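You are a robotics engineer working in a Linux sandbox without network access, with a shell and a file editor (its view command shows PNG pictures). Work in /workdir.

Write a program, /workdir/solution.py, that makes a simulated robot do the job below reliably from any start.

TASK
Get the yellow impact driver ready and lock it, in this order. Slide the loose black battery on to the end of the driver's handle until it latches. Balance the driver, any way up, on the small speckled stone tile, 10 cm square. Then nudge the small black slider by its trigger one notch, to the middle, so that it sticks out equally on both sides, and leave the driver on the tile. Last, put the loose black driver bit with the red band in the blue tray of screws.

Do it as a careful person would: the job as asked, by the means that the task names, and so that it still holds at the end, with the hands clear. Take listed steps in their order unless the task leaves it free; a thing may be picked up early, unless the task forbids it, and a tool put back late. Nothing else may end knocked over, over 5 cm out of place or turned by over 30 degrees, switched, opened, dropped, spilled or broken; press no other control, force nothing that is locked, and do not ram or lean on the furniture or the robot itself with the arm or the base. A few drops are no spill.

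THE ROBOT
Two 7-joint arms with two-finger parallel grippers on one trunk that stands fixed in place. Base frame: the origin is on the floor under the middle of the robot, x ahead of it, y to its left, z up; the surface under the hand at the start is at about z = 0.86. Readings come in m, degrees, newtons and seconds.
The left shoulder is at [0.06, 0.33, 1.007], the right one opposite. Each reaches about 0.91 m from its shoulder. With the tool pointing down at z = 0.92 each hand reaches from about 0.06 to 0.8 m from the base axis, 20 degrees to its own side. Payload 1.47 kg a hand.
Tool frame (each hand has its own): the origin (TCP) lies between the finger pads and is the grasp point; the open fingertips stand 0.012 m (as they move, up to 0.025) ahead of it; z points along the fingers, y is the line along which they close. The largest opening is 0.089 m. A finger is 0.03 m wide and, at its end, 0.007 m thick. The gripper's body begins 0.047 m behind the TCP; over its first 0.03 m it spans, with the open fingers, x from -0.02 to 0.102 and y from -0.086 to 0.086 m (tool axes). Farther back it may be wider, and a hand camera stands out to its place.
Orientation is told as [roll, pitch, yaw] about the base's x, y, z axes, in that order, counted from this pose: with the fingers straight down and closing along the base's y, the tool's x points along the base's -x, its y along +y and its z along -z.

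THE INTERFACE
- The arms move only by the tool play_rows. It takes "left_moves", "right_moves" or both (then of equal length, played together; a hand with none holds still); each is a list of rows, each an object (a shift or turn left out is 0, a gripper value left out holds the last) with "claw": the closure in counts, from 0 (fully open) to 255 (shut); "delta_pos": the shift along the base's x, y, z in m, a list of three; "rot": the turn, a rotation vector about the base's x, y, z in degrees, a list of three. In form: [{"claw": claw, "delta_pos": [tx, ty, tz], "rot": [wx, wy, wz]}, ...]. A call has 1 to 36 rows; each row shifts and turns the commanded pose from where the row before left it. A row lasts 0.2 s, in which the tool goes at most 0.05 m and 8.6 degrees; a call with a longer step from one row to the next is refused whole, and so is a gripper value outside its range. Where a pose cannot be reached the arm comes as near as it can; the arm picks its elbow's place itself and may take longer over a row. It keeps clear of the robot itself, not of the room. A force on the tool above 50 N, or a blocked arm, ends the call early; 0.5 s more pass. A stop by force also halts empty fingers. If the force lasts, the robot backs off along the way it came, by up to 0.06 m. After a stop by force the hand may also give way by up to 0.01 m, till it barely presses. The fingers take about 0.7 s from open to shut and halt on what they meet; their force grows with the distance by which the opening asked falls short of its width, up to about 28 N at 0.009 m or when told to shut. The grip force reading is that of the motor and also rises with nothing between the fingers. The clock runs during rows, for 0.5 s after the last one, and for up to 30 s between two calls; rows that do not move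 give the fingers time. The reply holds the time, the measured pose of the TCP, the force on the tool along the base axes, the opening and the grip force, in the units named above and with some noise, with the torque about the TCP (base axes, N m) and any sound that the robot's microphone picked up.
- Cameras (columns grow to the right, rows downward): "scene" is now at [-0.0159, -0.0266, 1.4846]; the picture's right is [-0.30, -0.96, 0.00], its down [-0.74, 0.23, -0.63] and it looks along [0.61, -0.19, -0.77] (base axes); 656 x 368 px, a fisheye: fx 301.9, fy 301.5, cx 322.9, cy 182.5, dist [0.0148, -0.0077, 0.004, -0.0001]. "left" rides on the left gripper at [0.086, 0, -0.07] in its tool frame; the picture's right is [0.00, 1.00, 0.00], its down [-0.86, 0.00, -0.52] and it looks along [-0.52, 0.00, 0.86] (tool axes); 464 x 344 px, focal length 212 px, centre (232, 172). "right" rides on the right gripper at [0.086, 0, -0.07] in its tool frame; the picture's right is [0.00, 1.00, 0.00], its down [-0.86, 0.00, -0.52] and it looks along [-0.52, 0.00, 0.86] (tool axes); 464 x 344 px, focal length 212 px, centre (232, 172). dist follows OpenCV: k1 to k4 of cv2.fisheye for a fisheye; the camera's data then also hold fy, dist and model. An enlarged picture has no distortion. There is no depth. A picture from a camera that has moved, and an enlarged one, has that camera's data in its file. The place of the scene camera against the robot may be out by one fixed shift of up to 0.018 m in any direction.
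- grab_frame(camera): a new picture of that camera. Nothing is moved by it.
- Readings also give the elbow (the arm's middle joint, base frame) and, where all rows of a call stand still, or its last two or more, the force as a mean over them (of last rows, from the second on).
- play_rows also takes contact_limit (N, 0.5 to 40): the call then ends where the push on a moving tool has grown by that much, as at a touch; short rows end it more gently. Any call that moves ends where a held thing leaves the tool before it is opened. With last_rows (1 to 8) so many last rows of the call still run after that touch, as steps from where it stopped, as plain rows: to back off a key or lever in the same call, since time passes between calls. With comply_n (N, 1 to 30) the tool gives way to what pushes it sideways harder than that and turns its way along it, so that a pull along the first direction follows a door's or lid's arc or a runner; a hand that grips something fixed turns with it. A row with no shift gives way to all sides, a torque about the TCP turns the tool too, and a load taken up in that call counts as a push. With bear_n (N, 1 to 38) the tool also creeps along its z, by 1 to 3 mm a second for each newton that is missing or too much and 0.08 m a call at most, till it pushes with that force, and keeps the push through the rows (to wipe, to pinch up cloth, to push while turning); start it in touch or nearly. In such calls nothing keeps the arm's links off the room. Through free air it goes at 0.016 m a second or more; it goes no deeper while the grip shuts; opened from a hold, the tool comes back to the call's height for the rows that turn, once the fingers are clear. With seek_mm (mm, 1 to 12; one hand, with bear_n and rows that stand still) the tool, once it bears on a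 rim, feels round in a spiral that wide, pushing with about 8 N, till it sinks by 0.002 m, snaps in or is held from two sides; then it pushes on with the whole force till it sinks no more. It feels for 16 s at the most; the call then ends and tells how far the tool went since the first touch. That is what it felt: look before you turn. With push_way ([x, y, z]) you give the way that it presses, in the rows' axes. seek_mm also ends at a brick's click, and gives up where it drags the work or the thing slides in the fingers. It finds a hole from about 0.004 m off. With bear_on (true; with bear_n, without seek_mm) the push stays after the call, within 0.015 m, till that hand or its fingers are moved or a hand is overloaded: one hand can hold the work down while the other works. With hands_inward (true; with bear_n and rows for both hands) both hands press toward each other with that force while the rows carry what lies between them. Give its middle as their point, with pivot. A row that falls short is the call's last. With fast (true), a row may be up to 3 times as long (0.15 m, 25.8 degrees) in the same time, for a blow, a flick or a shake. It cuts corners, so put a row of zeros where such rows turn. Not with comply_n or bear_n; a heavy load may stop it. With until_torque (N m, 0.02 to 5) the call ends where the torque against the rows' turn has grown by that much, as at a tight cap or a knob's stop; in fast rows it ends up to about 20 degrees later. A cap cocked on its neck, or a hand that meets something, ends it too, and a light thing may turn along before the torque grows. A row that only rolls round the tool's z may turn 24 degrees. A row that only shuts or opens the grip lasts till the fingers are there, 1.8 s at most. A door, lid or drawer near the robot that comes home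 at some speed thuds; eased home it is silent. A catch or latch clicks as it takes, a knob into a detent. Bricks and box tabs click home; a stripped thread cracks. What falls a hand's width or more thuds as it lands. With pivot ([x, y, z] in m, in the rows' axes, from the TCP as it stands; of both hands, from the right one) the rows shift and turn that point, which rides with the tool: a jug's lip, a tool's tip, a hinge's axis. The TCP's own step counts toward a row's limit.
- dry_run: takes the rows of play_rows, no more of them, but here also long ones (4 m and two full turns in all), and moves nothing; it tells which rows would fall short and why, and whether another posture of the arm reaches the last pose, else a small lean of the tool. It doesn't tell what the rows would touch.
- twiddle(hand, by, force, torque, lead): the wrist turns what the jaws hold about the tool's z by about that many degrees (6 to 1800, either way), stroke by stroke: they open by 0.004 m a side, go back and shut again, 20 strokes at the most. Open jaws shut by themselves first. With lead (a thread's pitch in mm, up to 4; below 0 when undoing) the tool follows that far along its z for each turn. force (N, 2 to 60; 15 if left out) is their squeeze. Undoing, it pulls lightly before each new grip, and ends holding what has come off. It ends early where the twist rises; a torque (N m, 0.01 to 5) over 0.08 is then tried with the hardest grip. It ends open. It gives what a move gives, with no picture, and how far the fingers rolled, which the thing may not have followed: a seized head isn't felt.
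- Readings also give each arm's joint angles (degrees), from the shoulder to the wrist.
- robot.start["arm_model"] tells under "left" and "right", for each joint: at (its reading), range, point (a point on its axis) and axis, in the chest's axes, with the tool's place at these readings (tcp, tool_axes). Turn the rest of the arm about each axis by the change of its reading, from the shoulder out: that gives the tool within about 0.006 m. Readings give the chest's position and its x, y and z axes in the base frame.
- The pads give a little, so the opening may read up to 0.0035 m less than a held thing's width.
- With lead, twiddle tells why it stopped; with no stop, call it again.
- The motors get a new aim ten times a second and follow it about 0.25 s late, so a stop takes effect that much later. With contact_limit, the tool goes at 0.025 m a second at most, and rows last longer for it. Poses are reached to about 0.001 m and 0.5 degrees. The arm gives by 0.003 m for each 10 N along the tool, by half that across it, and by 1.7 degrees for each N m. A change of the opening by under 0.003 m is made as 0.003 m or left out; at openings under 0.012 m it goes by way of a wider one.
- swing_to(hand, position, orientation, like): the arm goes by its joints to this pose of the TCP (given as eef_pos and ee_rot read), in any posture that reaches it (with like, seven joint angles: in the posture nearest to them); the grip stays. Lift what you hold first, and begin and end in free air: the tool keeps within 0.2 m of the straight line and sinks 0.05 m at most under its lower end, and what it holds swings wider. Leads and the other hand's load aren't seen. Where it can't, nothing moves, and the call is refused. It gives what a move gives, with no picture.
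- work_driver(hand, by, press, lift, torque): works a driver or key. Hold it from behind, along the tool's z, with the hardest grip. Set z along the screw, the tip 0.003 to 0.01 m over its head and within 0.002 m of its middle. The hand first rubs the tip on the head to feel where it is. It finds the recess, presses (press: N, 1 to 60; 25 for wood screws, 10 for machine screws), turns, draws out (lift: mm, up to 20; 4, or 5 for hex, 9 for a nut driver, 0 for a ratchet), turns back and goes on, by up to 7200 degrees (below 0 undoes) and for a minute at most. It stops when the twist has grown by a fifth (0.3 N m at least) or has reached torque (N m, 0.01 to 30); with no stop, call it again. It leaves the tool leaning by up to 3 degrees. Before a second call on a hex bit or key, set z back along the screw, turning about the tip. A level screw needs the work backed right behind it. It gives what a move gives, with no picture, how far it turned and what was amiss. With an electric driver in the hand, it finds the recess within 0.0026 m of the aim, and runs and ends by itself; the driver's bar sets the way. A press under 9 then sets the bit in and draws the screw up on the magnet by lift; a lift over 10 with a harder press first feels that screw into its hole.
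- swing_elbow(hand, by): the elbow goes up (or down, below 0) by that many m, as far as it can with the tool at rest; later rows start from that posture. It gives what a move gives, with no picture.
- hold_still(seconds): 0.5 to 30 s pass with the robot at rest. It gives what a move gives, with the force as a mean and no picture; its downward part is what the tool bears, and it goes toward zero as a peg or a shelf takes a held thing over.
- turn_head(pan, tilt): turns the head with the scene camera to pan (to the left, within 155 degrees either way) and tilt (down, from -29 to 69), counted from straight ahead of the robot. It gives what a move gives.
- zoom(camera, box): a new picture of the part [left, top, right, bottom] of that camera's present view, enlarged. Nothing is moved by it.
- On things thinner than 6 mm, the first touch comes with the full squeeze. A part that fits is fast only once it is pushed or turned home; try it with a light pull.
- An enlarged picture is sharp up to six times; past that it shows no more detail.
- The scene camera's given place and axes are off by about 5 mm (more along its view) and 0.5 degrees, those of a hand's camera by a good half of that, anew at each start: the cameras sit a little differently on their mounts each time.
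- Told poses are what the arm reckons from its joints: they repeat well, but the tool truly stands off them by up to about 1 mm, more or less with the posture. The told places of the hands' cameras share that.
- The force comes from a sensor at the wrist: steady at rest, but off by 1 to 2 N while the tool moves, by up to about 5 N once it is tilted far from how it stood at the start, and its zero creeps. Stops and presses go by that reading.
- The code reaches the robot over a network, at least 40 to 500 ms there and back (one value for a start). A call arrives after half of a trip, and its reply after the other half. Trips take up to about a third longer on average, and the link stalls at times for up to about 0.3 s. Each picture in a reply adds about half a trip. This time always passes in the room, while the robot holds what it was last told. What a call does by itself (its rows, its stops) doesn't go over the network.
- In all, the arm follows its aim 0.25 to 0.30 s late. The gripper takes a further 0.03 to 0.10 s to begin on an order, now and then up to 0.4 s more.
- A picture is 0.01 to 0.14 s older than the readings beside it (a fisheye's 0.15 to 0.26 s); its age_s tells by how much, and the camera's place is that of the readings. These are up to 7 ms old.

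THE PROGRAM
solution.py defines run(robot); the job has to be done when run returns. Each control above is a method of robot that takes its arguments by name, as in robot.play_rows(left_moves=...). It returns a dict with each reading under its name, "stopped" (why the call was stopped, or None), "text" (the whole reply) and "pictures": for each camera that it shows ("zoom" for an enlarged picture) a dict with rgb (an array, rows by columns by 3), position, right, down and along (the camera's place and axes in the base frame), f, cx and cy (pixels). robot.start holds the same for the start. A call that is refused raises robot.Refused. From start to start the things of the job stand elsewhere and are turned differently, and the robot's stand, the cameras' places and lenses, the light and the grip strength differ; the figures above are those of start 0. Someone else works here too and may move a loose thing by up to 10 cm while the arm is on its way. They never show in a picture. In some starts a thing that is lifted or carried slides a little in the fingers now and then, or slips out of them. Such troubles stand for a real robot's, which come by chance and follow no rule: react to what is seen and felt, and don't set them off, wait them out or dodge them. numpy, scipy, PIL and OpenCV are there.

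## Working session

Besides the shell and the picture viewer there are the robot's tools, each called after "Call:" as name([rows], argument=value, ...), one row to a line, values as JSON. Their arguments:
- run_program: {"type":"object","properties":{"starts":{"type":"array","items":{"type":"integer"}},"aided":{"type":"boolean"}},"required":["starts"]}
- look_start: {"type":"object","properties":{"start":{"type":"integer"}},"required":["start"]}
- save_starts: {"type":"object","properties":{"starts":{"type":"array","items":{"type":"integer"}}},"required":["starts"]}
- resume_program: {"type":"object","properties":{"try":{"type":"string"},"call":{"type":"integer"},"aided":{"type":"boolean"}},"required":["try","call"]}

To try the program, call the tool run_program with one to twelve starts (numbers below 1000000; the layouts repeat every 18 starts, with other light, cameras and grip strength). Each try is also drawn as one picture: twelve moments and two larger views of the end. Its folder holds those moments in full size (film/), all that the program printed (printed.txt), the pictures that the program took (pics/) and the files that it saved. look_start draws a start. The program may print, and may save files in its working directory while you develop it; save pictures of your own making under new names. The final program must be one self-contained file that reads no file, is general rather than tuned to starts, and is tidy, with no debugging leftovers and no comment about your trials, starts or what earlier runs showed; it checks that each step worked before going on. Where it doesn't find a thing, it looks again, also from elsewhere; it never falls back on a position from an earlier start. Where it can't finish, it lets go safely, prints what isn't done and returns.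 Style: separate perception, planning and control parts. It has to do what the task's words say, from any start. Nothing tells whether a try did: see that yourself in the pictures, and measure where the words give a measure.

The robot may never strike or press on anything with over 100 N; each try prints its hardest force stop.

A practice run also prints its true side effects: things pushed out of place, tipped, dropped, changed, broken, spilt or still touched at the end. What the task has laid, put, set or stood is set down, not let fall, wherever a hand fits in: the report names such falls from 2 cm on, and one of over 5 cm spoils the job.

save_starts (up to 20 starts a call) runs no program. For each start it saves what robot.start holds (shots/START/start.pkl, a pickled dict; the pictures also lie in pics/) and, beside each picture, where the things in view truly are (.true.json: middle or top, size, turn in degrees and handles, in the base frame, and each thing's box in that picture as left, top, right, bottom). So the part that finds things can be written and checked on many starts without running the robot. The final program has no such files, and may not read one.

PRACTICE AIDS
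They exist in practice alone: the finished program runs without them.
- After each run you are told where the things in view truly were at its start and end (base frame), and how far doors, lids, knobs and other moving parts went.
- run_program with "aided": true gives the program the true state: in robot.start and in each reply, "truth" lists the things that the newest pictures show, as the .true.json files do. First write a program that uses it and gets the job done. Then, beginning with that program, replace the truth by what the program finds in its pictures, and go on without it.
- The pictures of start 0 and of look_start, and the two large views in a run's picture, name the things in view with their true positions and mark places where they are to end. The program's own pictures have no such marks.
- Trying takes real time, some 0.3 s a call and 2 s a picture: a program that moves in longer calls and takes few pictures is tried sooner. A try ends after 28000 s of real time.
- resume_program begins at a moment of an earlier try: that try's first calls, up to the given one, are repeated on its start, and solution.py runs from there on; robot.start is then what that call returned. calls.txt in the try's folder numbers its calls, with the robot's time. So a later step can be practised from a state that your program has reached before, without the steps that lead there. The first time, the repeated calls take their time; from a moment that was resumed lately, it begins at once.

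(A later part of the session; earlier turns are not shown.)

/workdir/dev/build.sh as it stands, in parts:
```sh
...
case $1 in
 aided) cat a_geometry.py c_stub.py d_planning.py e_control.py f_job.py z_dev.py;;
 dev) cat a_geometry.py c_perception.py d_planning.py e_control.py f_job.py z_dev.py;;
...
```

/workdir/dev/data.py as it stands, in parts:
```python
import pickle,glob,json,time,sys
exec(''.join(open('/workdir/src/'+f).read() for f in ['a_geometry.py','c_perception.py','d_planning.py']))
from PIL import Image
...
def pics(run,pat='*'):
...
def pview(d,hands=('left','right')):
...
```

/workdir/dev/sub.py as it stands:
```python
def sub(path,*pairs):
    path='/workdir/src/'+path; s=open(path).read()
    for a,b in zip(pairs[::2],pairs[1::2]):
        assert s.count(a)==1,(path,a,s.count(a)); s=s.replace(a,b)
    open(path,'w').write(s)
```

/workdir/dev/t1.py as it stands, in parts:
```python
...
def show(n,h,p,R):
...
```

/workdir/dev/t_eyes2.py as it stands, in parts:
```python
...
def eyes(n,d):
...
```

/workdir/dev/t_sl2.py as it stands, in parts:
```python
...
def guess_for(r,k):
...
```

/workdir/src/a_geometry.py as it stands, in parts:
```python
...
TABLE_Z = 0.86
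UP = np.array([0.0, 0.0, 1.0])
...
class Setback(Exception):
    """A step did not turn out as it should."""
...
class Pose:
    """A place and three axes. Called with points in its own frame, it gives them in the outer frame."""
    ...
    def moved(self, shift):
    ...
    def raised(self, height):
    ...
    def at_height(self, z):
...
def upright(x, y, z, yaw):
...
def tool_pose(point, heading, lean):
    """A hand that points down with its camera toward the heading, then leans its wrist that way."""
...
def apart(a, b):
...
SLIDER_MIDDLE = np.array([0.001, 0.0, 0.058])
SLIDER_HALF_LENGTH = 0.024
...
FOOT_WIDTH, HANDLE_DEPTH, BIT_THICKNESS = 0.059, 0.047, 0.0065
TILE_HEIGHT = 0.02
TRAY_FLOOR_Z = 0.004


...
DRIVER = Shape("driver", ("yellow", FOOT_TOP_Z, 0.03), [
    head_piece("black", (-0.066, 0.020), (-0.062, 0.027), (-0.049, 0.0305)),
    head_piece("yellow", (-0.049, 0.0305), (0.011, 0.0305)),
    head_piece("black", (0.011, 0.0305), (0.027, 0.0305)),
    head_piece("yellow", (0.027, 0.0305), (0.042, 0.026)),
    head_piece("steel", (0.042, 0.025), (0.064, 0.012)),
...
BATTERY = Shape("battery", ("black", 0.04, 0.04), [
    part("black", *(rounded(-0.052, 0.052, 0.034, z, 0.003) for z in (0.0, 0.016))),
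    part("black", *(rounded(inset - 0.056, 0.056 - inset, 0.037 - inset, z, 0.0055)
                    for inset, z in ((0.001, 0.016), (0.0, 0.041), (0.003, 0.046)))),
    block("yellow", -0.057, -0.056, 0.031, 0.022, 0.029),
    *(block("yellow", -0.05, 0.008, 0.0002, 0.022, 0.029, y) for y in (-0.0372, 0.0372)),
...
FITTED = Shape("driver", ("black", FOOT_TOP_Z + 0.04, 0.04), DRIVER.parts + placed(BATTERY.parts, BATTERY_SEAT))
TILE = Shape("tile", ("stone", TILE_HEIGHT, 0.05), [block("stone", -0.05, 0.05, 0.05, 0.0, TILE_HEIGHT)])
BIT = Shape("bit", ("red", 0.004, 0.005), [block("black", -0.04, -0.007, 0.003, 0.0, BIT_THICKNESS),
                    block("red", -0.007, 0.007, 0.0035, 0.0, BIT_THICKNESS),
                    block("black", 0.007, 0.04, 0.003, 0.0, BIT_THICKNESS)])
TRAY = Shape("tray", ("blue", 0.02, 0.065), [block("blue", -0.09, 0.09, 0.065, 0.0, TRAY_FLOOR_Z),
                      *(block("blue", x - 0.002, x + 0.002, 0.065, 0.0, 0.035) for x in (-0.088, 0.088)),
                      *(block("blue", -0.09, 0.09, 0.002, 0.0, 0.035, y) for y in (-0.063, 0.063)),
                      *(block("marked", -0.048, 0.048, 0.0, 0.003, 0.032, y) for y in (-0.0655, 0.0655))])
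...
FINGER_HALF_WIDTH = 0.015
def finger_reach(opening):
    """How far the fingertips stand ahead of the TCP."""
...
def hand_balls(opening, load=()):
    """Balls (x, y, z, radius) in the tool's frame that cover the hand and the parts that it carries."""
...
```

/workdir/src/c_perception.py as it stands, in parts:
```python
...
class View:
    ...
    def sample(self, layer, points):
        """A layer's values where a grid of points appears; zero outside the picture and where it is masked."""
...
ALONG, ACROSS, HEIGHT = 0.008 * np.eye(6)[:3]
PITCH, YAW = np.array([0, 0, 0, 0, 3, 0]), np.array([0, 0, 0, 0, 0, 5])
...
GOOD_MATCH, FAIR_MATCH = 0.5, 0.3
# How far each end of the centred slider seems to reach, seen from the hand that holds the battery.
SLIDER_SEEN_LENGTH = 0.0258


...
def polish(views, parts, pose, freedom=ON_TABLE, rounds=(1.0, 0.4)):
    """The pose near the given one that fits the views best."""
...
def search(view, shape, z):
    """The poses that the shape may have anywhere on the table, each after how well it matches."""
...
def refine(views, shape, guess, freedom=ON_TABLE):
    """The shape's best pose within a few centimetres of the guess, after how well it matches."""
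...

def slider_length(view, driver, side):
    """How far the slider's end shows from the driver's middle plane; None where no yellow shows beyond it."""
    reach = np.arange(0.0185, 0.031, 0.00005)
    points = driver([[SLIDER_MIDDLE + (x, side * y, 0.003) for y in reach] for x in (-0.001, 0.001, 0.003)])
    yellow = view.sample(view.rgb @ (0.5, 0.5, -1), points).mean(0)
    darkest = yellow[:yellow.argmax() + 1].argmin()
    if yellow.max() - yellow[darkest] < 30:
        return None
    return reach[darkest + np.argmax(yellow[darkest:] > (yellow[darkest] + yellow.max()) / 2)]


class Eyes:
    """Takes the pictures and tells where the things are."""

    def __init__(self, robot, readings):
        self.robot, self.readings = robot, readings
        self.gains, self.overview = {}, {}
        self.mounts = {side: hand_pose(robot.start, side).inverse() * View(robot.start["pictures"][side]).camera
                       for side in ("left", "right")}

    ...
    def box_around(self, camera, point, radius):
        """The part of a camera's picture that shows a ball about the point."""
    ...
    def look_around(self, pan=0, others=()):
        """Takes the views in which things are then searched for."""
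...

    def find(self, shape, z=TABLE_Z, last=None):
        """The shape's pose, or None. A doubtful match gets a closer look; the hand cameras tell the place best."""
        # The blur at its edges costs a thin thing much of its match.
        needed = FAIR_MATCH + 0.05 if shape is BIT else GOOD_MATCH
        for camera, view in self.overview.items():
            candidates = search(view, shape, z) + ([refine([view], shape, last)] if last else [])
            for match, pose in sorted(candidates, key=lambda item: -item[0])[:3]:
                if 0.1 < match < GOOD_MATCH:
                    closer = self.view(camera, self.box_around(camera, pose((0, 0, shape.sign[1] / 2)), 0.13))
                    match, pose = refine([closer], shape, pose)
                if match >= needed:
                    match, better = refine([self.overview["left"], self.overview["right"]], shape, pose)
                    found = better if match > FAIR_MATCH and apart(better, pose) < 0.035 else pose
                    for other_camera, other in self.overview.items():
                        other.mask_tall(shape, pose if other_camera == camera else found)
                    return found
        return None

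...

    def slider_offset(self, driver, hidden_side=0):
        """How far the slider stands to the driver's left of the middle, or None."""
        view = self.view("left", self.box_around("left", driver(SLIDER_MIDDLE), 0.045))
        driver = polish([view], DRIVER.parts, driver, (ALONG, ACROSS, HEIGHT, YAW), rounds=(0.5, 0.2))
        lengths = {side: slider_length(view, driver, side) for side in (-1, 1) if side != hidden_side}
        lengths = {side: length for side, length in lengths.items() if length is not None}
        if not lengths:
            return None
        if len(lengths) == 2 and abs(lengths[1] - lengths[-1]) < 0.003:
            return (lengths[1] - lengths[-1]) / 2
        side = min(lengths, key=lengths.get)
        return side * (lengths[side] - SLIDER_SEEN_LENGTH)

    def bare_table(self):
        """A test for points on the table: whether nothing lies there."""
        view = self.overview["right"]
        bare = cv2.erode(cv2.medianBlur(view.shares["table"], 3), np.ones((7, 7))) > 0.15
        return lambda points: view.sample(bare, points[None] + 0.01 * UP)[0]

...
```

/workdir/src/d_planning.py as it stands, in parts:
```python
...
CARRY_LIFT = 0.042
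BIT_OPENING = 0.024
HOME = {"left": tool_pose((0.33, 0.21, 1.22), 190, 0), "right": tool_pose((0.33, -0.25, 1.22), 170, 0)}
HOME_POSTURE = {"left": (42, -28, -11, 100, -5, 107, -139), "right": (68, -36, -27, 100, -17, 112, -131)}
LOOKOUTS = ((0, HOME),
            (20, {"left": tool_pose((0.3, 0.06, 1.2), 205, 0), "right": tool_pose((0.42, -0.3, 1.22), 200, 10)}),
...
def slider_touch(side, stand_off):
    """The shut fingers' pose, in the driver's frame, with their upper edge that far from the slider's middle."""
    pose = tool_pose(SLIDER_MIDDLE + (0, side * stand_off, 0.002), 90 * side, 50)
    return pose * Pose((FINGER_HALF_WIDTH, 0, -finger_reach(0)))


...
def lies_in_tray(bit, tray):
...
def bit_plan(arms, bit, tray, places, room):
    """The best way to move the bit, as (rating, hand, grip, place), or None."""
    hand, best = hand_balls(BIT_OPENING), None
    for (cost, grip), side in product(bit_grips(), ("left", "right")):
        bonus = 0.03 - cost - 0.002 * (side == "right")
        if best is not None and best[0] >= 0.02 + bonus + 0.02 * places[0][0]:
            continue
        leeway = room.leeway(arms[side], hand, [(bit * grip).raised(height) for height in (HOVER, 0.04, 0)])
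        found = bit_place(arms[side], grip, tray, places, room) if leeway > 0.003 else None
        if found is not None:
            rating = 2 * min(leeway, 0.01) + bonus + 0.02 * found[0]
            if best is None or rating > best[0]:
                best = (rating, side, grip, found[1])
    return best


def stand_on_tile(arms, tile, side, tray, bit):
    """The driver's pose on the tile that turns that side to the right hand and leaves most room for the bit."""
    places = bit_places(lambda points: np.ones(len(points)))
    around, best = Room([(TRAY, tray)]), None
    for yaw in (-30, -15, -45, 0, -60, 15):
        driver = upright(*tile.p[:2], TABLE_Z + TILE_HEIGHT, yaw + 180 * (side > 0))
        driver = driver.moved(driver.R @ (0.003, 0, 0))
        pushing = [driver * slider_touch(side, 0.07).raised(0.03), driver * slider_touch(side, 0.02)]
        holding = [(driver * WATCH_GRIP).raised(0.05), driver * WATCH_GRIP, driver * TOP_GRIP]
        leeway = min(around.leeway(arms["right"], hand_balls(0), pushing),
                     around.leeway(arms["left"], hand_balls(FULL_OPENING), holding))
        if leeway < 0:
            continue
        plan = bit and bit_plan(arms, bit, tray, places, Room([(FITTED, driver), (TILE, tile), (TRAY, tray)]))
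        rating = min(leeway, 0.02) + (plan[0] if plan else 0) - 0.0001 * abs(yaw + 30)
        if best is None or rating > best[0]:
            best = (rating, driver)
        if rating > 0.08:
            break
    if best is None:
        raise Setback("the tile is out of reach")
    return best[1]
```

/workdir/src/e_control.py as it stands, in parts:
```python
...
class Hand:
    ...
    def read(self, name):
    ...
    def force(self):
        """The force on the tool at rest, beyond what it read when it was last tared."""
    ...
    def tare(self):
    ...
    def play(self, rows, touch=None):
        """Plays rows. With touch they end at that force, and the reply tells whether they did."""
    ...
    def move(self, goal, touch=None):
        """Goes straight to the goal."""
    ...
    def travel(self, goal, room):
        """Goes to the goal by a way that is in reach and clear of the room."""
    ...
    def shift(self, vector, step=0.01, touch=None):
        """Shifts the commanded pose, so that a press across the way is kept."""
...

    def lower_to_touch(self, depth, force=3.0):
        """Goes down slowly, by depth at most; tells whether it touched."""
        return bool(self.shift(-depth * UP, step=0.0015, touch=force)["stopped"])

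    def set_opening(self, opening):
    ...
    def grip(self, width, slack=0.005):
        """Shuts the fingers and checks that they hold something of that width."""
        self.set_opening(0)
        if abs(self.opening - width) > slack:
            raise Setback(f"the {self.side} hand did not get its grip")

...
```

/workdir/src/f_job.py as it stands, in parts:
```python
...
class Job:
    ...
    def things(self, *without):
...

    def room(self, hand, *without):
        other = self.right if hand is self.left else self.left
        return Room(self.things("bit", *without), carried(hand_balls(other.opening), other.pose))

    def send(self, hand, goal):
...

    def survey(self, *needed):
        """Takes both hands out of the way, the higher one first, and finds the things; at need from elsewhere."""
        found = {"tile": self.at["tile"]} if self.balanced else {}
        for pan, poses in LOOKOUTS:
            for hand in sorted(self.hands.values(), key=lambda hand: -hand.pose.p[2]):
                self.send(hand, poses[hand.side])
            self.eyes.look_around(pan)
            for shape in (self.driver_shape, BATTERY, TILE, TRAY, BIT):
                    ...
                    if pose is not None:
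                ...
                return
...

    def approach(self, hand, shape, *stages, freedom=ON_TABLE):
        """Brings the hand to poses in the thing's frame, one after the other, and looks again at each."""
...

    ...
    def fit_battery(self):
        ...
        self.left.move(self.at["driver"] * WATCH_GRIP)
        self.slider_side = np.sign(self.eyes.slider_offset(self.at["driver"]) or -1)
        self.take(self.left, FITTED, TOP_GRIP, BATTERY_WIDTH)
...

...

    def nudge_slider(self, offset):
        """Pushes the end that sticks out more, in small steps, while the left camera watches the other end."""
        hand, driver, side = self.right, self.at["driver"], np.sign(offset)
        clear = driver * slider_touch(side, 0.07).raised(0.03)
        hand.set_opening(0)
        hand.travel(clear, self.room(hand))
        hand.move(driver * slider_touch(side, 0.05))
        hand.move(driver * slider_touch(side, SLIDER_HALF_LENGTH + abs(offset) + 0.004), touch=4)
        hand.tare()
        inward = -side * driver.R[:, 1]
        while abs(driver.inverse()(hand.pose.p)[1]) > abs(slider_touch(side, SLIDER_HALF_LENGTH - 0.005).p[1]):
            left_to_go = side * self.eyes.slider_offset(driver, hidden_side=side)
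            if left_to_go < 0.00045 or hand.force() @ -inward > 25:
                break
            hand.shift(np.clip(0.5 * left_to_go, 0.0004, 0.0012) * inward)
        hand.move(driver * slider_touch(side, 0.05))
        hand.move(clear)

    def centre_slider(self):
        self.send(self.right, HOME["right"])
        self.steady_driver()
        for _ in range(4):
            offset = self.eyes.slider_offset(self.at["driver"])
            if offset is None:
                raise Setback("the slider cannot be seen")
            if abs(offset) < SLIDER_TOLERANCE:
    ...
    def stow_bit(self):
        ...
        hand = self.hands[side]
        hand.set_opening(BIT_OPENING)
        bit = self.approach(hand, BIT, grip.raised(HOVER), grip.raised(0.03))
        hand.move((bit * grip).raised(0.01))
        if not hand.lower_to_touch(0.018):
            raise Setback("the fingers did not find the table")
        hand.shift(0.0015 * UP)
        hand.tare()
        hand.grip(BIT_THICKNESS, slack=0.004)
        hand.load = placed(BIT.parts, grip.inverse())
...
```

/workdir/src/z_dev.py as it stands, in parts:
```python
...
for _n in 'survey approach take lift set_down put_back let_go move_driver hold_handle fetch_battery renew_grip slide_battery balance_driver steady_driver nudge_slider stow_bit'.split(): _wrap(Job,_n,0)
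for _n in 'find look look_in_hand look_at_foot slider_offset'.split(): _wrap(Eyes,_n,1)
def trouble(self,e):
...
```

```bash
cd /workdir; cat > /tmp/e.py <<'E'
exec(open('/workdir/dev/sub.py').read())
s=open('/workdir/src/c_perception.py').read()
a=s.index('def slider_length'); b=s.index('class Eyes')
s=s[:a]+'''def yellow_edge(view, driver, x, z, start, end):
    """The y at which the picture turns yellow, on a line across the driver; not a number if it does not."""
    across = np.linspace(start, end, 250)
    points = driver([[(x + dx, y, z) for y in across] for dx in (-0.001, 0, 0.001)])
    yellow = view.sample(view.rgb @ (0.5, 0.5, -1), points).mean(0)
    darkest = yellow[:yellow.argmax() + 1].argmin()
    if yellow.max() - yellow[darkest] < 30:
        return np.nan
    return across[darkest + np.argmax(yellow[darkest:] > (yellow[darkest] + yellow.max()) / 2)]


def slider_end(view, driver, side):
    return yellow_edge(view, driver, 0.002, 0.061, side * 0.0185, side * 0.031)


def slider_excess(view, driver, side):
    """How much further that end sticks out than when centred, judged between the edges of handle and head."""
    handle = yellow_edge(view, driver, 0.0, 0.085, side * 0.012, side * 0.021)
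    head = yellow_edge(view, driver, -0.03, 0.035, side * 0.034, side * 0.027)
    return 0.015 * ((slider_end(view, driver, side) - handle) / (head - handle) - CENTRED_SHARE)


'''+s[b:]
a=s.index('    def slider_offset'); b=s.index('    def bare_table')
s=s[:a]+'''    def slider_view(self, driver):
        """A close view of the slider from the hand on the battery, and the driver's pose in it."""
        view = self.view("left", self.box_around("left", driver(SLIDER_MIDDLE), 0.045))
        return view, polish([view], DRIVER.parts, driver, (ALONG, ACROSS, HEIGHT, YAW), rounds=(0.5, 0.2))

    def slider_side(self, driver):
        """The side on which the slider sticks out more: 1 for the driver's left, -1 for its right."""
        view, driver = self.slider_view(driver)
        return max((-1, 1), key=lambda side: np.nan_to_num(abs(slider_end(view, driver, side)), nan=1.0))

    def slider_offset(self, driver, sides=(-1, 1)):
        """How far the slider stands to the driver's left of the middle, by the shorter of those ends, or None."""
        view, driver = self.slider_view(driver)
        ends = [(slider_excess(view, driver, side), side) for side in sides]
        excess, side = min((end for end in ends if np.isfinite(end[0])), default=(None, 0))
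        return None if excess is None else side * excess

'''+s[b:]
open('/workdir/src/c_perception.py','w').write(s)
sub('c_perception.py','''# How far each end of the centred slider seems to reach, seen from the hand that holds the battery.
SLIDER_SEEN_LENGTH = 0.0258
''','''# Seen from the battery, a centred slider's end lies this far on the way from the handle's edge to the head's.
CENTRED_SHARE = 0.618
''')
E
python /tmp/e.py; cat > dev/t_sl3.py <<'E'
__name__='x'; exec(open('/workdir/dev/t_sl2.py').read())
END={'022_start18':-0.6,'022_start19':-0.7,'022_start21':-0.4,'022_start24':-0.6,'023_start28':0.9,'023_start29':0.8,'023_start32':0,'023_start20':0,'023_start22':0.4,'023_start23':-0.2}
for r,end in END.items():
    L=list(pics(r,'slider_offset_left')); print(r[4:],end=' ')
    for i,t in ((0,-4),(1,-4),(2,-4),(len(L)-2,end),(len(L)-1,end)):
        n,d=L[i]; k=int(n.split('/')[1][1:4]); v=pview(d); G=guess_for(r,k)
        P=polish([v],DRIVER.parts,G,(ALONG,ACROSS,HEIGHT,YAW),rounds=(0.5,0.2))
        if i==0: print(['%.1f'%(1000*slider_end(v,P,q)) for q in(-1,1)],end=' ')
        else: print('| %.1f: %.1f %.1f'%(t,*[1000*q*slider_excess(v,P,q) for q in(-1,1)]),end=' ')
    print()
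E
python dev/t_sl3.py
```

```text
start18 ['-28.8', '21.3'] | -4.0: -5.1 -4.2 | -4.0: nan -4.2 | -0.6: nan -0.6 | -0.6: nan -0.4 
start19 ['-28.8', '21.3'] | -4.0: nan -4.2 | -4.0: nan -4.1 | -0.7: nan -0.6 | -0.7: -1.0 -0.6 
start21 ['nan', '21.6'] | -4.0: -4.7 -4.3 | -4.0: nan -4.2 | -0.4: nan -0.3 | -0.4: -0.6 -0.3 
start24 ['-28.7', '21.2'] | -4.0: -4.8 -4.1 | -4.0: nan -4.1 | -0.6: nan -0.3 | -0.6: nan -0.3 
start28 ['nan', '21.3'] | -4.0: nan -4.5 | -4.0: nan -4.5 | 0.9: nan 0.9 | 0.9: 1.0 5.9 
start29 ['-28.7', '21.0'] | -4.0: nan -4.3 | -4.0: nan -4.5 | 0.8: 0.7 0.6 | 0.8: 1.0 0.5 
start32 ['-28.8', '21.3'] | -4.0: nan -4.0 | -4.0: nan -4.0 | 0.0: nan 0.2 | 0.0: -0.0 0.1 
start20 ['-28.8', '21.2'] | -4.0: nan -4.4 | -4.0: nan -4.4 | 0.0: nan -0.1 | 0.0: 0.1 0.0 
start22 ['-28.6', '21.3'] | -4.0: -5.3 -4.3 | -4.0: nan -4.1 | 0.4: nan 0.3 | 0.4: 0.3 0.3 
start23 ['-29.8', '21.2'] | -4.0: nan -4.2 | -4.0: nan -4.2 | -0.2: -0.1 -0.1 | -0.2: -0.1 0.0 
```

```bash
cd /workdir; cat > /tmp/e.py <<'E'
exec(open('/workdir/dev/sub.py').read())
sub('a_geometry.py','TILE_HEIGHT = 0.02\n','TILE_HEIGHT = 0.02\nTILE_TOP_Z = TABLE_Z + TILE_HEIGHT\n')
sub('c_perception.py','''    def find(self, shape, z=TABLE_Z, last=None):''','''    def find(self, shape, z=TABLE_Z, last=None, near=None):''',
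'''            candidates = search(view, shape, z) + ([refine([view], shape, last)] if last else [])
''','''            candidates = search(view, shape, z) + ([refine([view], shape, last.at_height(z))] if last else [])
            candidates = [(match, pose) for match, pose in candidates if near is None or apart(pose, near) < 0.045]
''')
sub('d_planning.py','''BIT_OPENING = 0.024
''','''BIT_OPENING, NUDGE_OPENING = 0.024, 0.012
''','''LOOKOUTS = (''','''ASIDE = {"left": tool_pose((0.27, 0.48, 1.22), 200, 0), "right": tool_pose((0.27, -0.48, 1.22), 160, 0)}
LOOKOUTS = (''',
'''    """The shut fingers' pose, in the driver's frame, with their upper edge that far from the slider's middle."""
    pose = tool_pose(SLIDER_MIDDLE + (0, side * stand_off, 0.002), 90 * side, 50)
    return pose * Pose((FINGER_HALF_WIDTH, 0, -finger_reach(0)))
''','''    """A hand's pose, in the driver's frame, with one fingertip's upper edge that far from the slider's middle."""
    pose = tool_pose(SLIDER_MIDDLE + (0, side * stand_off, -0.0005), 90 * side, 50)
    return pose * Pose((FINGER_HALF_WIDTH, -NUDGE_OPENING / 2 - 0.0035, -finger_reach(NUDGE_OPENING)))
''',
'hand_balls(0), pushing','hand_balls(NUDGE_OPENING), pushing',
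'upright(*tile.p[:2], TABLE_Z + TILE_HEIGHT,','upright(*tile.p[:2], TILE_TOP_Z,',
'''        bonus = 0.03 - cost - 0.002 * (side == "right")
''','''        bonus = 0.03 - cost - 0.05 * max(0.0, bit.p[1] if side == "right" else -bit.p[1])
''')
sub('e_control.py','''        self.set_opening(0)
        if abs(self.opening - width) > slack:
''','''        before = self.opening
        self.set_opening(0)
        if abs(self.opening - width) > slack:
            self.set_opening(before)
''','''    def lower_to_touch(self''','''    def roll(self, angle):
        self.play([{"rot": (angle * self.pose.R[:, 2]).tolist()}])

    def lower_to_touch(self''')
s=open('/workdir/src/f_job.py').read()
a=s.index('    def survey('); b=s.index('    def approach(')
s=s[:a]+'''    def find_things(self, found):
        """Adds what the views show. A tile that the driver stands on is mostly hidden, and keeps its place."""
        if self.latched and "driver" not in found:
            driver = self.eyes.find(FITTED, TILE_TOP_Z, self.at["driver"], near=self.at["tile"])
            if driver is not None:
                found.update(driver=driver, tile=self.at["tile"])
        for shape in (self.driver_shape, BATTERY, TILE, TRAY, BIT):
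            if shape.name not in found and not (shape is BATTERY and self.latched):
                pose = self.eyes.find(shape, TABLE_Z, self.at.get(shape.name))
                if pose is not None:
                    found[shape.name] = pose

    def survey(self, *needed):
        """Takes both hands out of the way, the higher one first, and finds the things; at need from elsewhere."""
        found = {}
        for pan, poses in LOOKOUTS:
            for hand in sorted(self.hands.values(), key=lambda hand: -hand.pose.p[2]):
                self.send(hand, poses[hand.side])
            self.eyes.look_around(pan, [(shape, found[shape.name]) for shape, _ in self.things() if shape.name in found])
            self.find_things(found)
            self.at.update(found)
            missing = [name for name in ("driver", "tile", "tray", *needed) if name not in found]
            if not missing:
                self.at = found
                self.balanced = self.balanced and found["driver"].p[2] > TABLE_Z + TILE_HEIGHT / 2
                self.stowed = "bit" in found and lies_in_tray(found["bit"], found["tray"])
                return
        raise Setback(f"the {missing[0]} cannot be found")

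'''+s[b:]
a=s.index('    def nudge_slider('); b=s.index('    def centre_slider(')
s=s[:a]+'''    def nudge_slider(self, offset):
        """Pushes the end that sticks out more, in small steps, while the left camera watches the other end."""
        hand, driver, side = self.right, self.at["driver"], np.sign(offset)
        clear, deepest = driver * slider_touch(side, 0.07).raised(0.03), driver * slider_touch(side, 0.018)
        hand.set_opening(NUDGE_OPENING)
        hand.travel(clear, self.room(hand))
        hand.move(driver * slider_touch(side, 0.05))
        hand.move(driver * slider_touch(side, SLIDER_HALF_LENGTH + abs(offset) + 0.004), touch=4)
        hand.tare()
        inward, rolled = -side * driver.R[:, 1], 0
        while (deepest.p - hand.pose.p) @ inward > 0:
            left_to_go = side * (self.eyes.slider_offset(driver, sides=(-side,)) or 0)
            if left_to_go < 0.00015 or hand.force() @ -inward > 25:
                break
            # The arm moves in jerks of about a millimetre; rolling the wrist swings the fingertip in more finely.
            if left_to_go < min(0.0014, abs(offset) - 0.0003) and rolled < 20:
                angle = np.clip(4000 * left_to_go, 1.5, 4)
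                hand.roll(angle)
                rolled += angle
            else:
                hand.shift((0.001 if left_to_go > 0.0025 else 0.0005) * inward)
        hand.move(hand.pose.moved(-0.025 * inward))
        hand.move(clear)

'''+s[b:]
open('/workdir/src/f_job.py','w').write(s)
sub('f_job.py','np.sign(self.eyes.slider_offset(self.at["driver"]) or -1)','self.eyes.slider_side(self.at["driver"])',
'''        hand.shift(0.0015 * UP)
        hand.tare()
''','''        hand.shift(-0.0005 * UP)
''','''        hand.set_opening(BIT_OPENING)
''','''        idle = self.other(hand)
        self.send(idle, ASIDE[idle.side])
        hand.set_opening(BIT_OPENING)
''','''        hand.move((bit * grip).raised(0.01))
''','''        hand.move((bit * grip).raised(0.01))
        hand.tare()
''','''    def room(self, hand, *without):
        other = self.right if hand is self.left else self.left
''','''    def other(self, hand):
        return self.right if hand is self.left else self.left

    def room(self, hand, *without):
        other = self.other(hand)
''')
sub('z_dev.py',"look_at_foot slider_offset'","look_at_foot slider_offset slider_side'")
E
python /tmp/e.py; bash dev/build.sh dev
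```

```text
1532 solution.py
```

Call:
run_program(starts=[46,47,50,40,25,26])

```text
start 46: the program ran to its end; ended at 477 s after 330 calls; force stops 0; side effects: none; picture: runs/025_start46/film.png
truly, at the start (base frame, m): yellow impact driver middle [0.608, -0.184, 0.948], turned -81.0 degrees; black countertop sample middle [0.481, 0.221, 0.87], turned 171.0 degrees; yellow impact driver direction slider middle [0.6, -0.156, 0.918], slid to 0.004 (shut -0.004, open 0.004); driver bit middle [0.306, 0.264, 0.864], turned -119.0 degrees; screw tray middle [0.62, 0.1, 0.877], turned -90.0 degrees; yellow impact driver battery middle [0.365, 0.02, 0.883], turned 180.0 degrees; caulking gun trigger middle [0.425, -0.254, 0.878], turned to -0.0 degrees (shut 0.0, open 20.0); yellow impact driver trigger middle [0.607, -0.176, 0.938], slid to -0.0 (shut 0.0, open 0.008); cabinet screw middle [0.591, 0.148, 0.868], turned -88.0 degrees; cabinet screw middle [0.592, 0.079, 0.868], turned -85.0 degrees; caulking gun middle [0.413, -0.313, 0.881], turned 10.0 degrees; cabinet screw middle [0.612, 0.147, 0.868], turned -94.0 degrees; cabinet screw middle [0.61, 0.079, 0.868], turned -88.0 degrees; cabinet screw middle [0.632, 0.147, 0.868], turned -96.0 degrees
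truly, at the end (base frame, m): yellow impact driver middle [0.507, 0.202, 0.968], turned -30.0 degrees; black countertop sample middle [0.481, 0.221, 0.87], turned 171.0 degrees; yellow impact driver direction slider middle [0.482, 0.217, 0.938], slid to -0.0003 (shut -0.004, open 0.004); driver bit middle [0.634, 0.069, 0.867], turned 90.0 degrees; screw tray middle [0.619, 0.1, 0.877], turned -90.0 degrees; yellow impact driver battery middle [0.481, 0.217, 1.079], turned -30.0 degrees; yellow impact driver trigger middle [0.501, 0.206, 0.958], slid to -0.0 (shut 0.0, open 0.008); caulking gun trigger middle [0.425, -0.254, 0.878], turned to -0.0 degrees (shut 0.0, open 20.0); tack cloth middle [0.368, 0.446, 0.863], its own corners [[0.44, 0.535, 0.864], [0.284, 0.518, 0.863], [0.298, 0.362, 0.863], [0.455, 0.379, 0.864]], 100% lying open; caulking gun middle [0.413, -0.313, 0.881], turned 10.0 degrees; microfiber cloth middle [0.602, 0.38, 0.866], its own corners [[0.651, 0.481, 0.863], [0.648, 0.48, 0.869], [0.645, 0.281, 0.869], [0.649, 0.281, 0.863]], 52% lying open; cabinet screw middle [0.59, 0.149, 0.868], turned -88.0 degrees; cabinet screw middle [0.611, 0.147, 0.868], turned -94.0 degrees; cabinet screw middle [0.631, 0.147, 0.868], turned -97.0 degrees
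truly, parts that move: yellow impact driver direction slider slides from -4 (shut) to 4 (open) mm: 4 at the start, -0.3 to 4 on the way, -0.3 at the end; caulking gun trigger turns from 0 (shut) to 20 (open) degrees: -0 at the start, -0 to -0 on the way, -0 at the end; yellow impact driver trigger slides from 0 (shut) to 8 (open) mm: -0 at the start, -0 to -0 on the way, -0 at the end; yellow impact driver battery gauge button slides from 0 (shut) to 3 (open) mm: -0 at the start, -0 to -0 on the way, -0 at the end; yellow impact driver battery release catch slides from 0 (shut) to 3 (open) mm: -0 at the start, -0 to -0 on the way, -0 at the end
   renew_grip () None
   slide_battery (0, 17) None
The battery is latched.
The driver stands on the tile.
The slider is 0.4 mm from the middle.
The bit lies in the tray.

start 47: the program ran to its end; ended at 294 s after 249 calls; force stops 0; side effects: none; picture: runs/025_start47/film.png
truly, at the start (base frame, m): yellow impact driver middle [0.544, -0.315, 0.948], turned -91.0 degrees; black countertop sample middle [0.406, 0.149, 0.87], turned -34.0 degrees; yellow impact driver direction slider middle [0.54, -0.286, 0.918], slid to 0.004 (shut -0.004, open 0.004); driver bit middle [0.295, 0.021, 0.864], turned -108.0 degrees; screw tray middle [0.505, -0.048, 0.877], turned 105.0 degrees; caulking gun trigger middle [0.375, -0.354, 0.878], turned to -0.0 degrees (shut 0.0, open 20.0); caulking gun middle [0.363, -0.412, 0.881], turned 10.0 degrees; yellow impact driver trigger middle [0.544, -0.307, 0.938], slid to -0.0 (shut 0.0, open 0.008); yellow impact driver battery middle [0.315, -0.08, 0.883], turned -180.0 degrees; yellow impact driver battery gauge button middle [0.256, -0.062, 0.892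], slid to -0.0 (shut 0.0, open 0.003); cabinet screw middle [0.509, -0.026, 0.868], turned 107.0 degrees; cabinet screw middle [0.526, -0.021, 0.868], turned 109.0 degrees; cabinet screw middle [0.547, -0.016, 0.868], turned 101.0 degrees; yellow impact driver battery release catch middle [0.256, -0.08, 0.873], slid to -0.0 (shut 0.0, open 0.003); cabinet screw middle [0.505, -0.097, 0.868], turned 99.0 degrees; cabinet screw middle [0.525, -0.092, 0.868], turned 101.0 degrees
truly, at the end (base frame, m): yellow impact driver middle [0.434, 0.134, 0.968], turned -30.0 degrees; black countertop sample middle [0.406, 0.149, 0.87], turned -34.0 degrees; yellow impact driver direction slider middle [0.408, 0.148, 0.938], slid to -0.0 (shut -0.004, open 0.004); driver bit middle [0.479, -0.054, 0.867], turned -75.0 degrees; screw tray middle [0.505, -0.048, 0.877], turned 105.0 degrees; yellow impact driver battery middle [0.408, 0.149, 1.079], turned -29.0 degrees; yellow impact driver trigger middle [0.427, 0.138, 0.958], slid to -0.0 (shut 0.0, open 0.008); caulking gun trigger middle [0.375, -0.354, 0.878], turned to -0.0 degrees (shut 0.0, open 20.0); tack cloth middle [0.318, 0.347, 0.863], its own corners [[0.39, 0.436, 0.864], [0.233, 0.419, 0.863], [0.248, 0.262, 0.863], [0.404, 0.279, 0.864]], 100% lying open; caulking gun middle [0.364, -0.412, 0.881], turned 10.0 degrees; microfiber cloth middle [0.551, 0.28, 0.866], its own corners [[0.601, 0.381, 0.863], [0.598, 0.38, 0.869], [0.595, 0.181, 0.869], [0.599, 0.181, 0.863]], 52% lying open; cabinet screw middle [0.505, -0.097, 0.868], turned 99.0 degrees; cabinet screw middle [0.525, -0.092, 0.868], turned 101.0 degrees; cabinet screw middle [0.545, -0.088, 0.868], turned 107.0 degrees
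truly, parts that move: yellow impact driver direction slider slides from -4 (shut) to 4 (open) mm: 4 at the start, -0 to 4 on the way, -0 at the end; caulking gun trigger turns from 0 (shut) to 20 (open) degrees: -0 at the start, -0 to -0 on the way, -0 at the end; yellow impact driver trigger slides from 0 (shut) to 8 (open) mm: -0 at the start, -0 to -0 on the way, -0 at the end; yellow impact driver battery gauge button slides from 0 (shut) to 3 (open) mm: -0 at the start, -0 to -0 on the way, -0 at the end; yellow impact driver battery release catch slides from 0 (shut) to 3 (open) mm: -0 at the start, -0 to -0 on the way, -0 at the end
   slide_battery (0, 17) None
The battery is latched.
The driver stands on the tile.
The slider is 0.0 mm from the middle.
The bit lies in the tray.

start 50: the program ran to its end; ended at 383 s after 261 calls; force stops 0; side effects: none; picture: runs/025_start50/film.png
truly, at the start (base frame, m): yellow impact driver middle [0.573, -0.157, 0.948], turned -98.0 degrees; black countertop sample middle [0.423, 0.175, 0.87], turned 70.0 degrees; yellow impact driver direction slider middle [0.573, -0.127, 0.918], slid to 0.004 (shut -0.004, open 0.004); driver bit middle [0.279, 0.241, 0.864], turned -148.0 degrees; screw tray middle [0.57, 0.05, 0.877], turned -90.0 degrees; yellow impact driver trigger middle [0.574, -0.149, 0.938], slid to -0.0 (shut 0.0, open 0.008); yellow impact driver battery middle [0.315, -0.03, 0.883], turned -180.0 degrees; caulking gun trigger middle [0.375, -0.304, 0.878], turned to -0.0 degrees (shut 0.0, open 20.0); caulking gun middle [0.363, -0.362, 0.881], turned 10.0 degrees; cabinet screw middle [0.541, 0.099, 0.868], turned -88.0 degrees; cabinet screw middle [0.562, 0.097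, 0.868], turned -94.0 degrees; cabinet screw middle [0.542, 0.029, 0.868], turned -85.0 degrees
truly, at the end (base frame, m): yellow impact driver middle [0.455, 0.169, 0.968], turned -15.0 degrees; black countertop sample middle [0.423, 0.175, 0.87], turned 69.0 degrees; yellow impact driver direction slider middle [0.427, 0.177, 0.938], slid to 0.0001 (shut -0.004, open 0.004); driver bit middle [0.587, 0.026, 0.867], turned -90.0 degrees; screw tray middle [0.57, 0.05, 0.877], turned -90.0 degrees; yellow impact driver battery middle [0.426, 0.177, 1.079], turned -15.0 degrees; yellow impact driver trigger middle [0.447, 0.171, 0.958], slid to -0.0 (shut 0.0, open 0.008); caulking gun trigger middle [0.375, -0.304, 0.878], turned to -0.0 degrees (shut 0.0, open 20.0); caulking gun middle [0.363, -0.362, 0.881], turned 10.0 degrees; tack cloth middle [0.318, 0.397, 0.863], its own corners [[0.39, 0.486, 0.864], [0.233, 0.469, 0.863], [0.248, 0.312, 0.863], [0.404, 0.329, 0.864]], 100% lying open; cabinet screw middle [0.541, 0.099, 0.868], turned -88.0 degrees; microfiber cloth middle [0.551, 0.33, 0.866], its own corners [[0.601, 0.431, 0.863], [0.598, 0.43, 0.869], [0.595, 0.231, 0.869], [0.599, 0.231, 0.863]], 52% lying open; cabinet screw middle [0.562, 0.097, 0.868], turned -94.0 degrees; cabinet screw middle [0.581, 0.098, 0.868], turned -97.0 degrees
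truly, parts that move: yellow impact driver direction slider slides from -4 (shut) to 4 (open) mm: 4 at the start, 0.1 to 4 on the way, 0.1 at the end; yellow impact driver trigger slides from 0 (shut) to 8 (open) mm: -0 at the start, -0 to -0 on the way, -0 at the end; caulking gun trigger turns from 0 (shut) to 20 (open) degrees: -0 at the start, -0 to -0 on the way, -0 at the end; yellow impact driver battery gauge button slides from 0 (shut) to 3 (open) mm: -0 at the start, -0 to -0 on the way, -0 at the end; yellow impact driver battery release catch slides from 0 (shut) to 3 (open) mm: -0 at the start, -0 to -0 on the way, -0 at the end
   slide_battery (0, 17) None
The battery is latched.
The driver stands on the tile.
The slider is 0.1 mm from the middle.
The bit lies in the tray.

start 40: the program ran to its end; ended at 349 s after 239 calls; force stops 0; side effects: none; picture: runs/025_start40/film.png
truly, at the start (base frame, m): yellow impact driver middle [0.39, -0.1, 0.948], turned 180.0 degrees; black countertop sample middle [0.348, 0.163, 0.87], turned -106.0 degrees; yellow impact driver direction slider middle [0.419, -0.096, 0.918], slid to 0.004 (shut -0.004, open 0.004); driver bit middle [0.316, 0.066, 0.864], turned -165.0 degrees; screw tray middle [0.53, 0.043, 0.877], turned 95.0 degrees; yellow impact driver trigger middle [0.398, -0.1, 0.938], slid to -0.0 (shut 0.0, open 0.008); yellow impact driver battery middle [0.315, -0.03, 0.883], turned 180.0 degrees; caulking gun trigger middle [0.375, -0.304, 0.878], turned to -0.0 degrees (shut 0.0, open 20.0); yellow impact driver battery release catch middle [0.256, -0.03, 0.873], slid to -0.0 (shut 0.0, open 0.003); caulking gun middle [0.363, -0.363, 0.881], turned 10.0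 degrees; cabinet screw middle [0.522, -0.005, 0.868], turned 89.0 degrees; cabinet screw middle [0.542, -0.004, 0.868], turned 91.0 degrees; cabinet screw middle [0.563, -0.003, 0.868], turned 97.0 degrees; cabinet screw middle [0.538, 0.064, 0.868], turned 97.0 degrees; cabinet screw middle [0.583, -0.001, 0.868], turned 96.0 degrees; cabinet screw middle [0.556, 0.066, 0.868], turned 99.0 degrees
truly, at the end (base frame, m): yellow impact driver middle [0.382, 0.154, 0.968], turned -16.0 degrees; black countertop sample middle [0.348, 0.163, 0.87], turned -106.0 degrees; yellow impact driver direction slider middle [0.355, 0.162, 0.938], slid to -0.0005 (shut -0.004, open 0.004); driver bit middle [0.515, 0.072, 0.867], turned -85.0 degrees; screw tray middle [0.53, 0.043, 0.877], turned 95.0 degrees; yellow impact driver battery middle [0.354, 0.162, 1.079], turned -15.0 degrees; yellow impact driver trigger middle [0.375, 0.156, 0.958], slid to -0.0 (shut 0.0, open 0.008); caulking gun trigger middle [0.375, -0.304, 0.878], turned to -0.0 degrees (shut 0.0, open 20.0); caulking gun middle [0.363, -0.363, 0.881], turned 10.0 degrees; tack cloth middle [0.318, 0.396, 0.863], its own corners [[0.39, 0.486, 0.864], [0.234, 0.469, 0.863], [0.248, 0.312, 0.863], [0.404, 0.329, 0.864]], 100% lying open; cabinet screw middle [0.538, 0.064, 0.868], turned 97.0 degrees; microfiber cloth middle [0.551, 0.33, 0.866], its own corners [[0.601, 0.431, 0.863], [0.598, 0.43, 0.869], [0.595, 0.231, 0.869], [0.599, 0.231, 0.863]], 52% lying open; cabinet screw middle [0.556, 0.066, 0.868], turned 99.0 degrees
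truly, parts that move: yellow impact driver direction slider slides from -4 (shut) to 4 (open) mm: 4 at the start, -0.5 to 4 on the way, -0.5 at the end; yellow impact driver trigger slides from 0 (shut) to 8 (open) mm: -0 at the start, -0 to -0 on the way, -0 at the end; caulking gun trigger turns from 0 (shut) to 20 (open) degrees: -0 at the start, -0 to -0 on the way, -0 at the end; yellow impact driver battery release catch slides from 0 (shut) to 3 (open) mm: -0 at the start, -0 to -0 on the way, -0 at the end; yellow impact driver battery gauge button slides from 0 (shut) to 3 (open) mm: -0 at the start, -0 to -0 on the way, -0 at the end
   slide_battery (0, 17) None
The battery is latched.
The driver stands on the tile.
The slider is 0.5 mm from the middle.
The bit lies in the tray.

start 25: the program ran to its end; ended at 271 s after 227 calls; force stops 0; side effects: none; picture: runs/025_start25/film.png
truly, at the start (base frame, m): yellow impact driver middle [0.39, -0.1, 0.948], turned 180.0 degrees; black countertop sample middle [0.395, 0.24, 0.87], turned -72.0 degrees; yellow impact driver direction slider middle [0.419, -0.096, 0.918], slid to 0.004 (shut -0.004, open 0.004); driver bit middle [0.259, 0.206, 0.864], turned 134.0 degrees; screw tray middle [0.57, 0.05, 0.877], turned -90.0 degrees; yellow impact driver trigger middle [0.398, -0.1, 0.938], slid to -0.0 (shut 0.0, open 0.008); yellow impact driver battery middle [0.315, -0.03, 0.883], turned 180.0 degrees; caulking gun trigger middle [0.375, -0.304, 0.878], turned to -0.0 degrees (shut 0.0, open 20.0); cabinet screw middle [0.541, 0.099, 0.868], turned -88.0 degrees; tack cloth middle [0.318, 0.396, 0.863], its own corners [[0.39, 0.486, 0.864], [0.234, 0.469, 0.863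], [0.248, 0.312, 0.863], [0.404, 0.329, 0.864]], 100% lying open; cabinet screw middle [0.562, 0.097, 0.868], turned -94.0 degrees; caulking gun middle [0.363, -0.363, 0.881], turned 10.0 degrees; cabinet screw middle [0.582, 0.097, 0.868], turned -96.0 degrees; cabinet screw middle [0.542, 0.029, 0.868], turned -85.0 degrees; microfiber cloth middle [0.551, 0.33, 0.866], its own corners [[0.601, 0.431, 0.863], [0.598, 0.43, 0.869], [0.595, 0.231, 0.869], [0.599, 0.231, 0.863]], 52% lying open; cabinet screw middle [0.56, 0.029, 0.868], turned -88.0 degrees
truly, at the end (base frame, m): yellow impact driver middle [0.43, 0.227, 0.968], turned -30.0 degrees; black countertop sample middle [0.395, 0.24, 0.87], turned -72.0 degrees; yellow impact driver direction slider middle [0.404, 0.241, 0.938], slid to 0.0004 (shut -0.004, open 0.004); driver bit middle [0.59, 0.022, 0.867], turned 91.0 degrees; screw tray middle [0.571, 0.05, 0.877], turned -90.0 degrees; yellow impact driver battery middle [0.404, 0.242, 1.079], turned -29.0 degrees; yellow impact driver trigger middle [0.423, 0.23, 0.958], slid to -0.0 (shut 0.0, open 0.008); caulking gun trigger middle [0.375, -0.304, 0.878], turned to -0.0 degrees (shut 0.0, open 20.0); caulking gun middle [0.363, -0.363, 0.881], turned 10.0 degrees; tack cloth middle [0.318, 0.396, 0.863], its own corners [[0.39, 0.486, 0.864], [0.234, 0.469, 0.863], [0.248, 0.312, 0.863], [0.404, 0.329, 0.864]], 100% lying open; cabinet screw middle [0.542, 0.098, 0.868], turned -88.0 degrees; microfiber cloth middle [0.551, 0.33, 0.866], its own corners [[0.601, 0.431, 0.863], [0.598, 0.43, 0.869], [0.595, 0.231, 0.869], [0.599, 0.231, 0.863]], 52% lying open; cabinet screw middle [0.562, 0.097, 0.868], turned -94.0 degrees; cabinet screw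 middle [0.583, 0.097, 0.868], turned -96.0 degrees
truly, parts that move: yellow impact driver direction slider slides from -4 (shut) to 4 (open) mm: 4 at the start, 0.4 to 4 on the way, 0.4 at the end; yellow impact driver trigger slides from 0 (shut) to 8 (open) mm: -0 at the start, -0 to -0 on the way, -0 at the end; caulking gun trigger turns from 0 (shut) to 20 (open) degrees: -0 at the start, -0 to -0 on the way, -0 at the end; yellow impact driver battery gauge button slides from 0 (shut) to 3 (open) mm: -0 at the start, -0 to -0 on the way, -0 at the end; yellow impact driver battery release catch slides from 0 (shut) to 3 (open) mm: -0 at the start, -0 to -0 on the way, -0 at the end
   renew_grip () None
   slide_battery (0, 17) None
The battery is latched.
The driver stands on the tile.
The slider is 0.2 mm from the middle.
The bit lies in the tray.

start 26: the program ran to its end; ended at 484 s after 415 calls; force stops 0; side effects: none; picture: runs/025_start26/film.png
truly, at the start (base frame, m): yellow impact driver middle [0.44, -0.1, 0.948], turned 180.0 degrees; black countertop sample middle [0.376, 0.082, 0.87], turned 16.0 degrees; yellow impact driver direction slider middle [0.469, -0.096, 0.918], slid to 0.004 (shut -0.004, open 0.004); driver bit middle [0.477, -0.044, 0.864], turned 14.0 degrees; screw tray middle [0.62, 0.05, 0.877], turned -90.0 degrees; yellow impact driver trigger middle [0.448, -0.1, 0.938], slid to -0.0 (shut 0.0, open 0.008); yellow impact driver battery middle [0.365, -0.03, 0.883], turned 180.0 degrees; yellow impact driver battery release catch middle [0.306, -0.03, 0.873], slid to -0.0 (shut 0.0, open 0.003); caulking gun trigger middle [0.425, -0.304, 0.878], turned to -0.0 degrees (shut 0.0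, open 20.0); caulking gun middle [0.413, -0.363, 0.881], turned 10.0 degrees; cabinet screw middle [0.592, 0.029, 0.868], turned -85.0 degrees; cabinet screw middle [0.61, 0.029, 0.868], turned -88.0 degrees; cabinet screw middle [0.591, 0.098, 0.868], turned -88.0 degrees; tack cloth middle [0.368, 0.396, 0.863], its own corners [[0.44, 0.485, 0.864], [0.284, 0.468, 0.863], [0.298, 0.312, 0.863], [0.454, 0.329, 0.864]], 100% lying open
truly, at the end (base frame, m): yellow impact driver middle [0.407, 0.073, 0.968], turned -15.0 degrees; black countertop sample middle [0.376, 0.082, 0.87], turned 16.0 degrees; yellow impact driver direction slider middle [0.379, 0.081, 0.938], slid to 0.0001 (shut -0.004, open 0.004); driver bit middle [0.642, 0.024, 0.867], turned -89.0 degrees; screw tray middle [0.622, 0.049, 0.877], turned -89.0 degrees; yellow impact driver battery middle [0.378, 0.081, 1.079], turned -15.0 degrees; yellow impact driver trigger middle [0.4, 0.075, 0.958], slid to -0.0 (shut 0.0, open 0.008); tack cloth middle [0.368, 0.396, 0.863], its own corners [[0.44, 0.485, 0.864], [0.284, 0.468, 0.863], [0.298, 0.312, 0.863], [0.454, 0.329, 0.864]], 100% lying open; microfiber cloth middle [0.601, 0.33, 0.866], its own corners [[0.651, 0.431, 0.863], [0.648, 0.43, 0.869], [0.645, 0.231, 0.869], [0.649, 0.231, 0.863]], 52% lying open; caulking gun trigger middle [0.425, -0.304, 0.878], turned to -0.0 degrees (shut 0.0, open 20.0); grout sponge middle [0.425, 0.56, 0.876]; caulking gun middle [0.413, -0.363, 0.881], turned 10.0 degrees; cabinet screw middle [0.592, 0.097, 0.868], turned -87.0 degrees
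truly, parts that move: yellow impact driver direction slider slides from -4 (shut) to 4 (open) mm: 4 at the start, 0.1 to 4 on the way, 0.1 at the end; yellow impact driver trigger slides from 0 (shut) to 8 (open) mm: -0 at the start, -0 to -0 on the way, -0 at the end; yellow impact driver battery release catch slides from 0 (shut) to 3 (open) mm: -0 at the start, -0 to -0 on the way, -0 at the end; caulking gun trigger turns from 0 (shut) to 20 (open) degrees: -0 at the start, -0 to -0 on the way, -0 at the end; yellow impact driver battery gauge button slides from 0 (shut) to 3 (open) mm: -0 at the start, -0 to -0 on the way, -0 at the end
   slide_battery (0, 17) None
The battery is latched.
The driver stands on the tile.
The slider is 0.1 mm from the middle.
Setback: the bit cannot be found.
Setback: the bit cannot be found.
Setback: no hand can get at the bit.
Setback: no hand can get at the bit.
Setback: no hand can get at the bit.
Setback: no hand can get at the bit.
gave up
```

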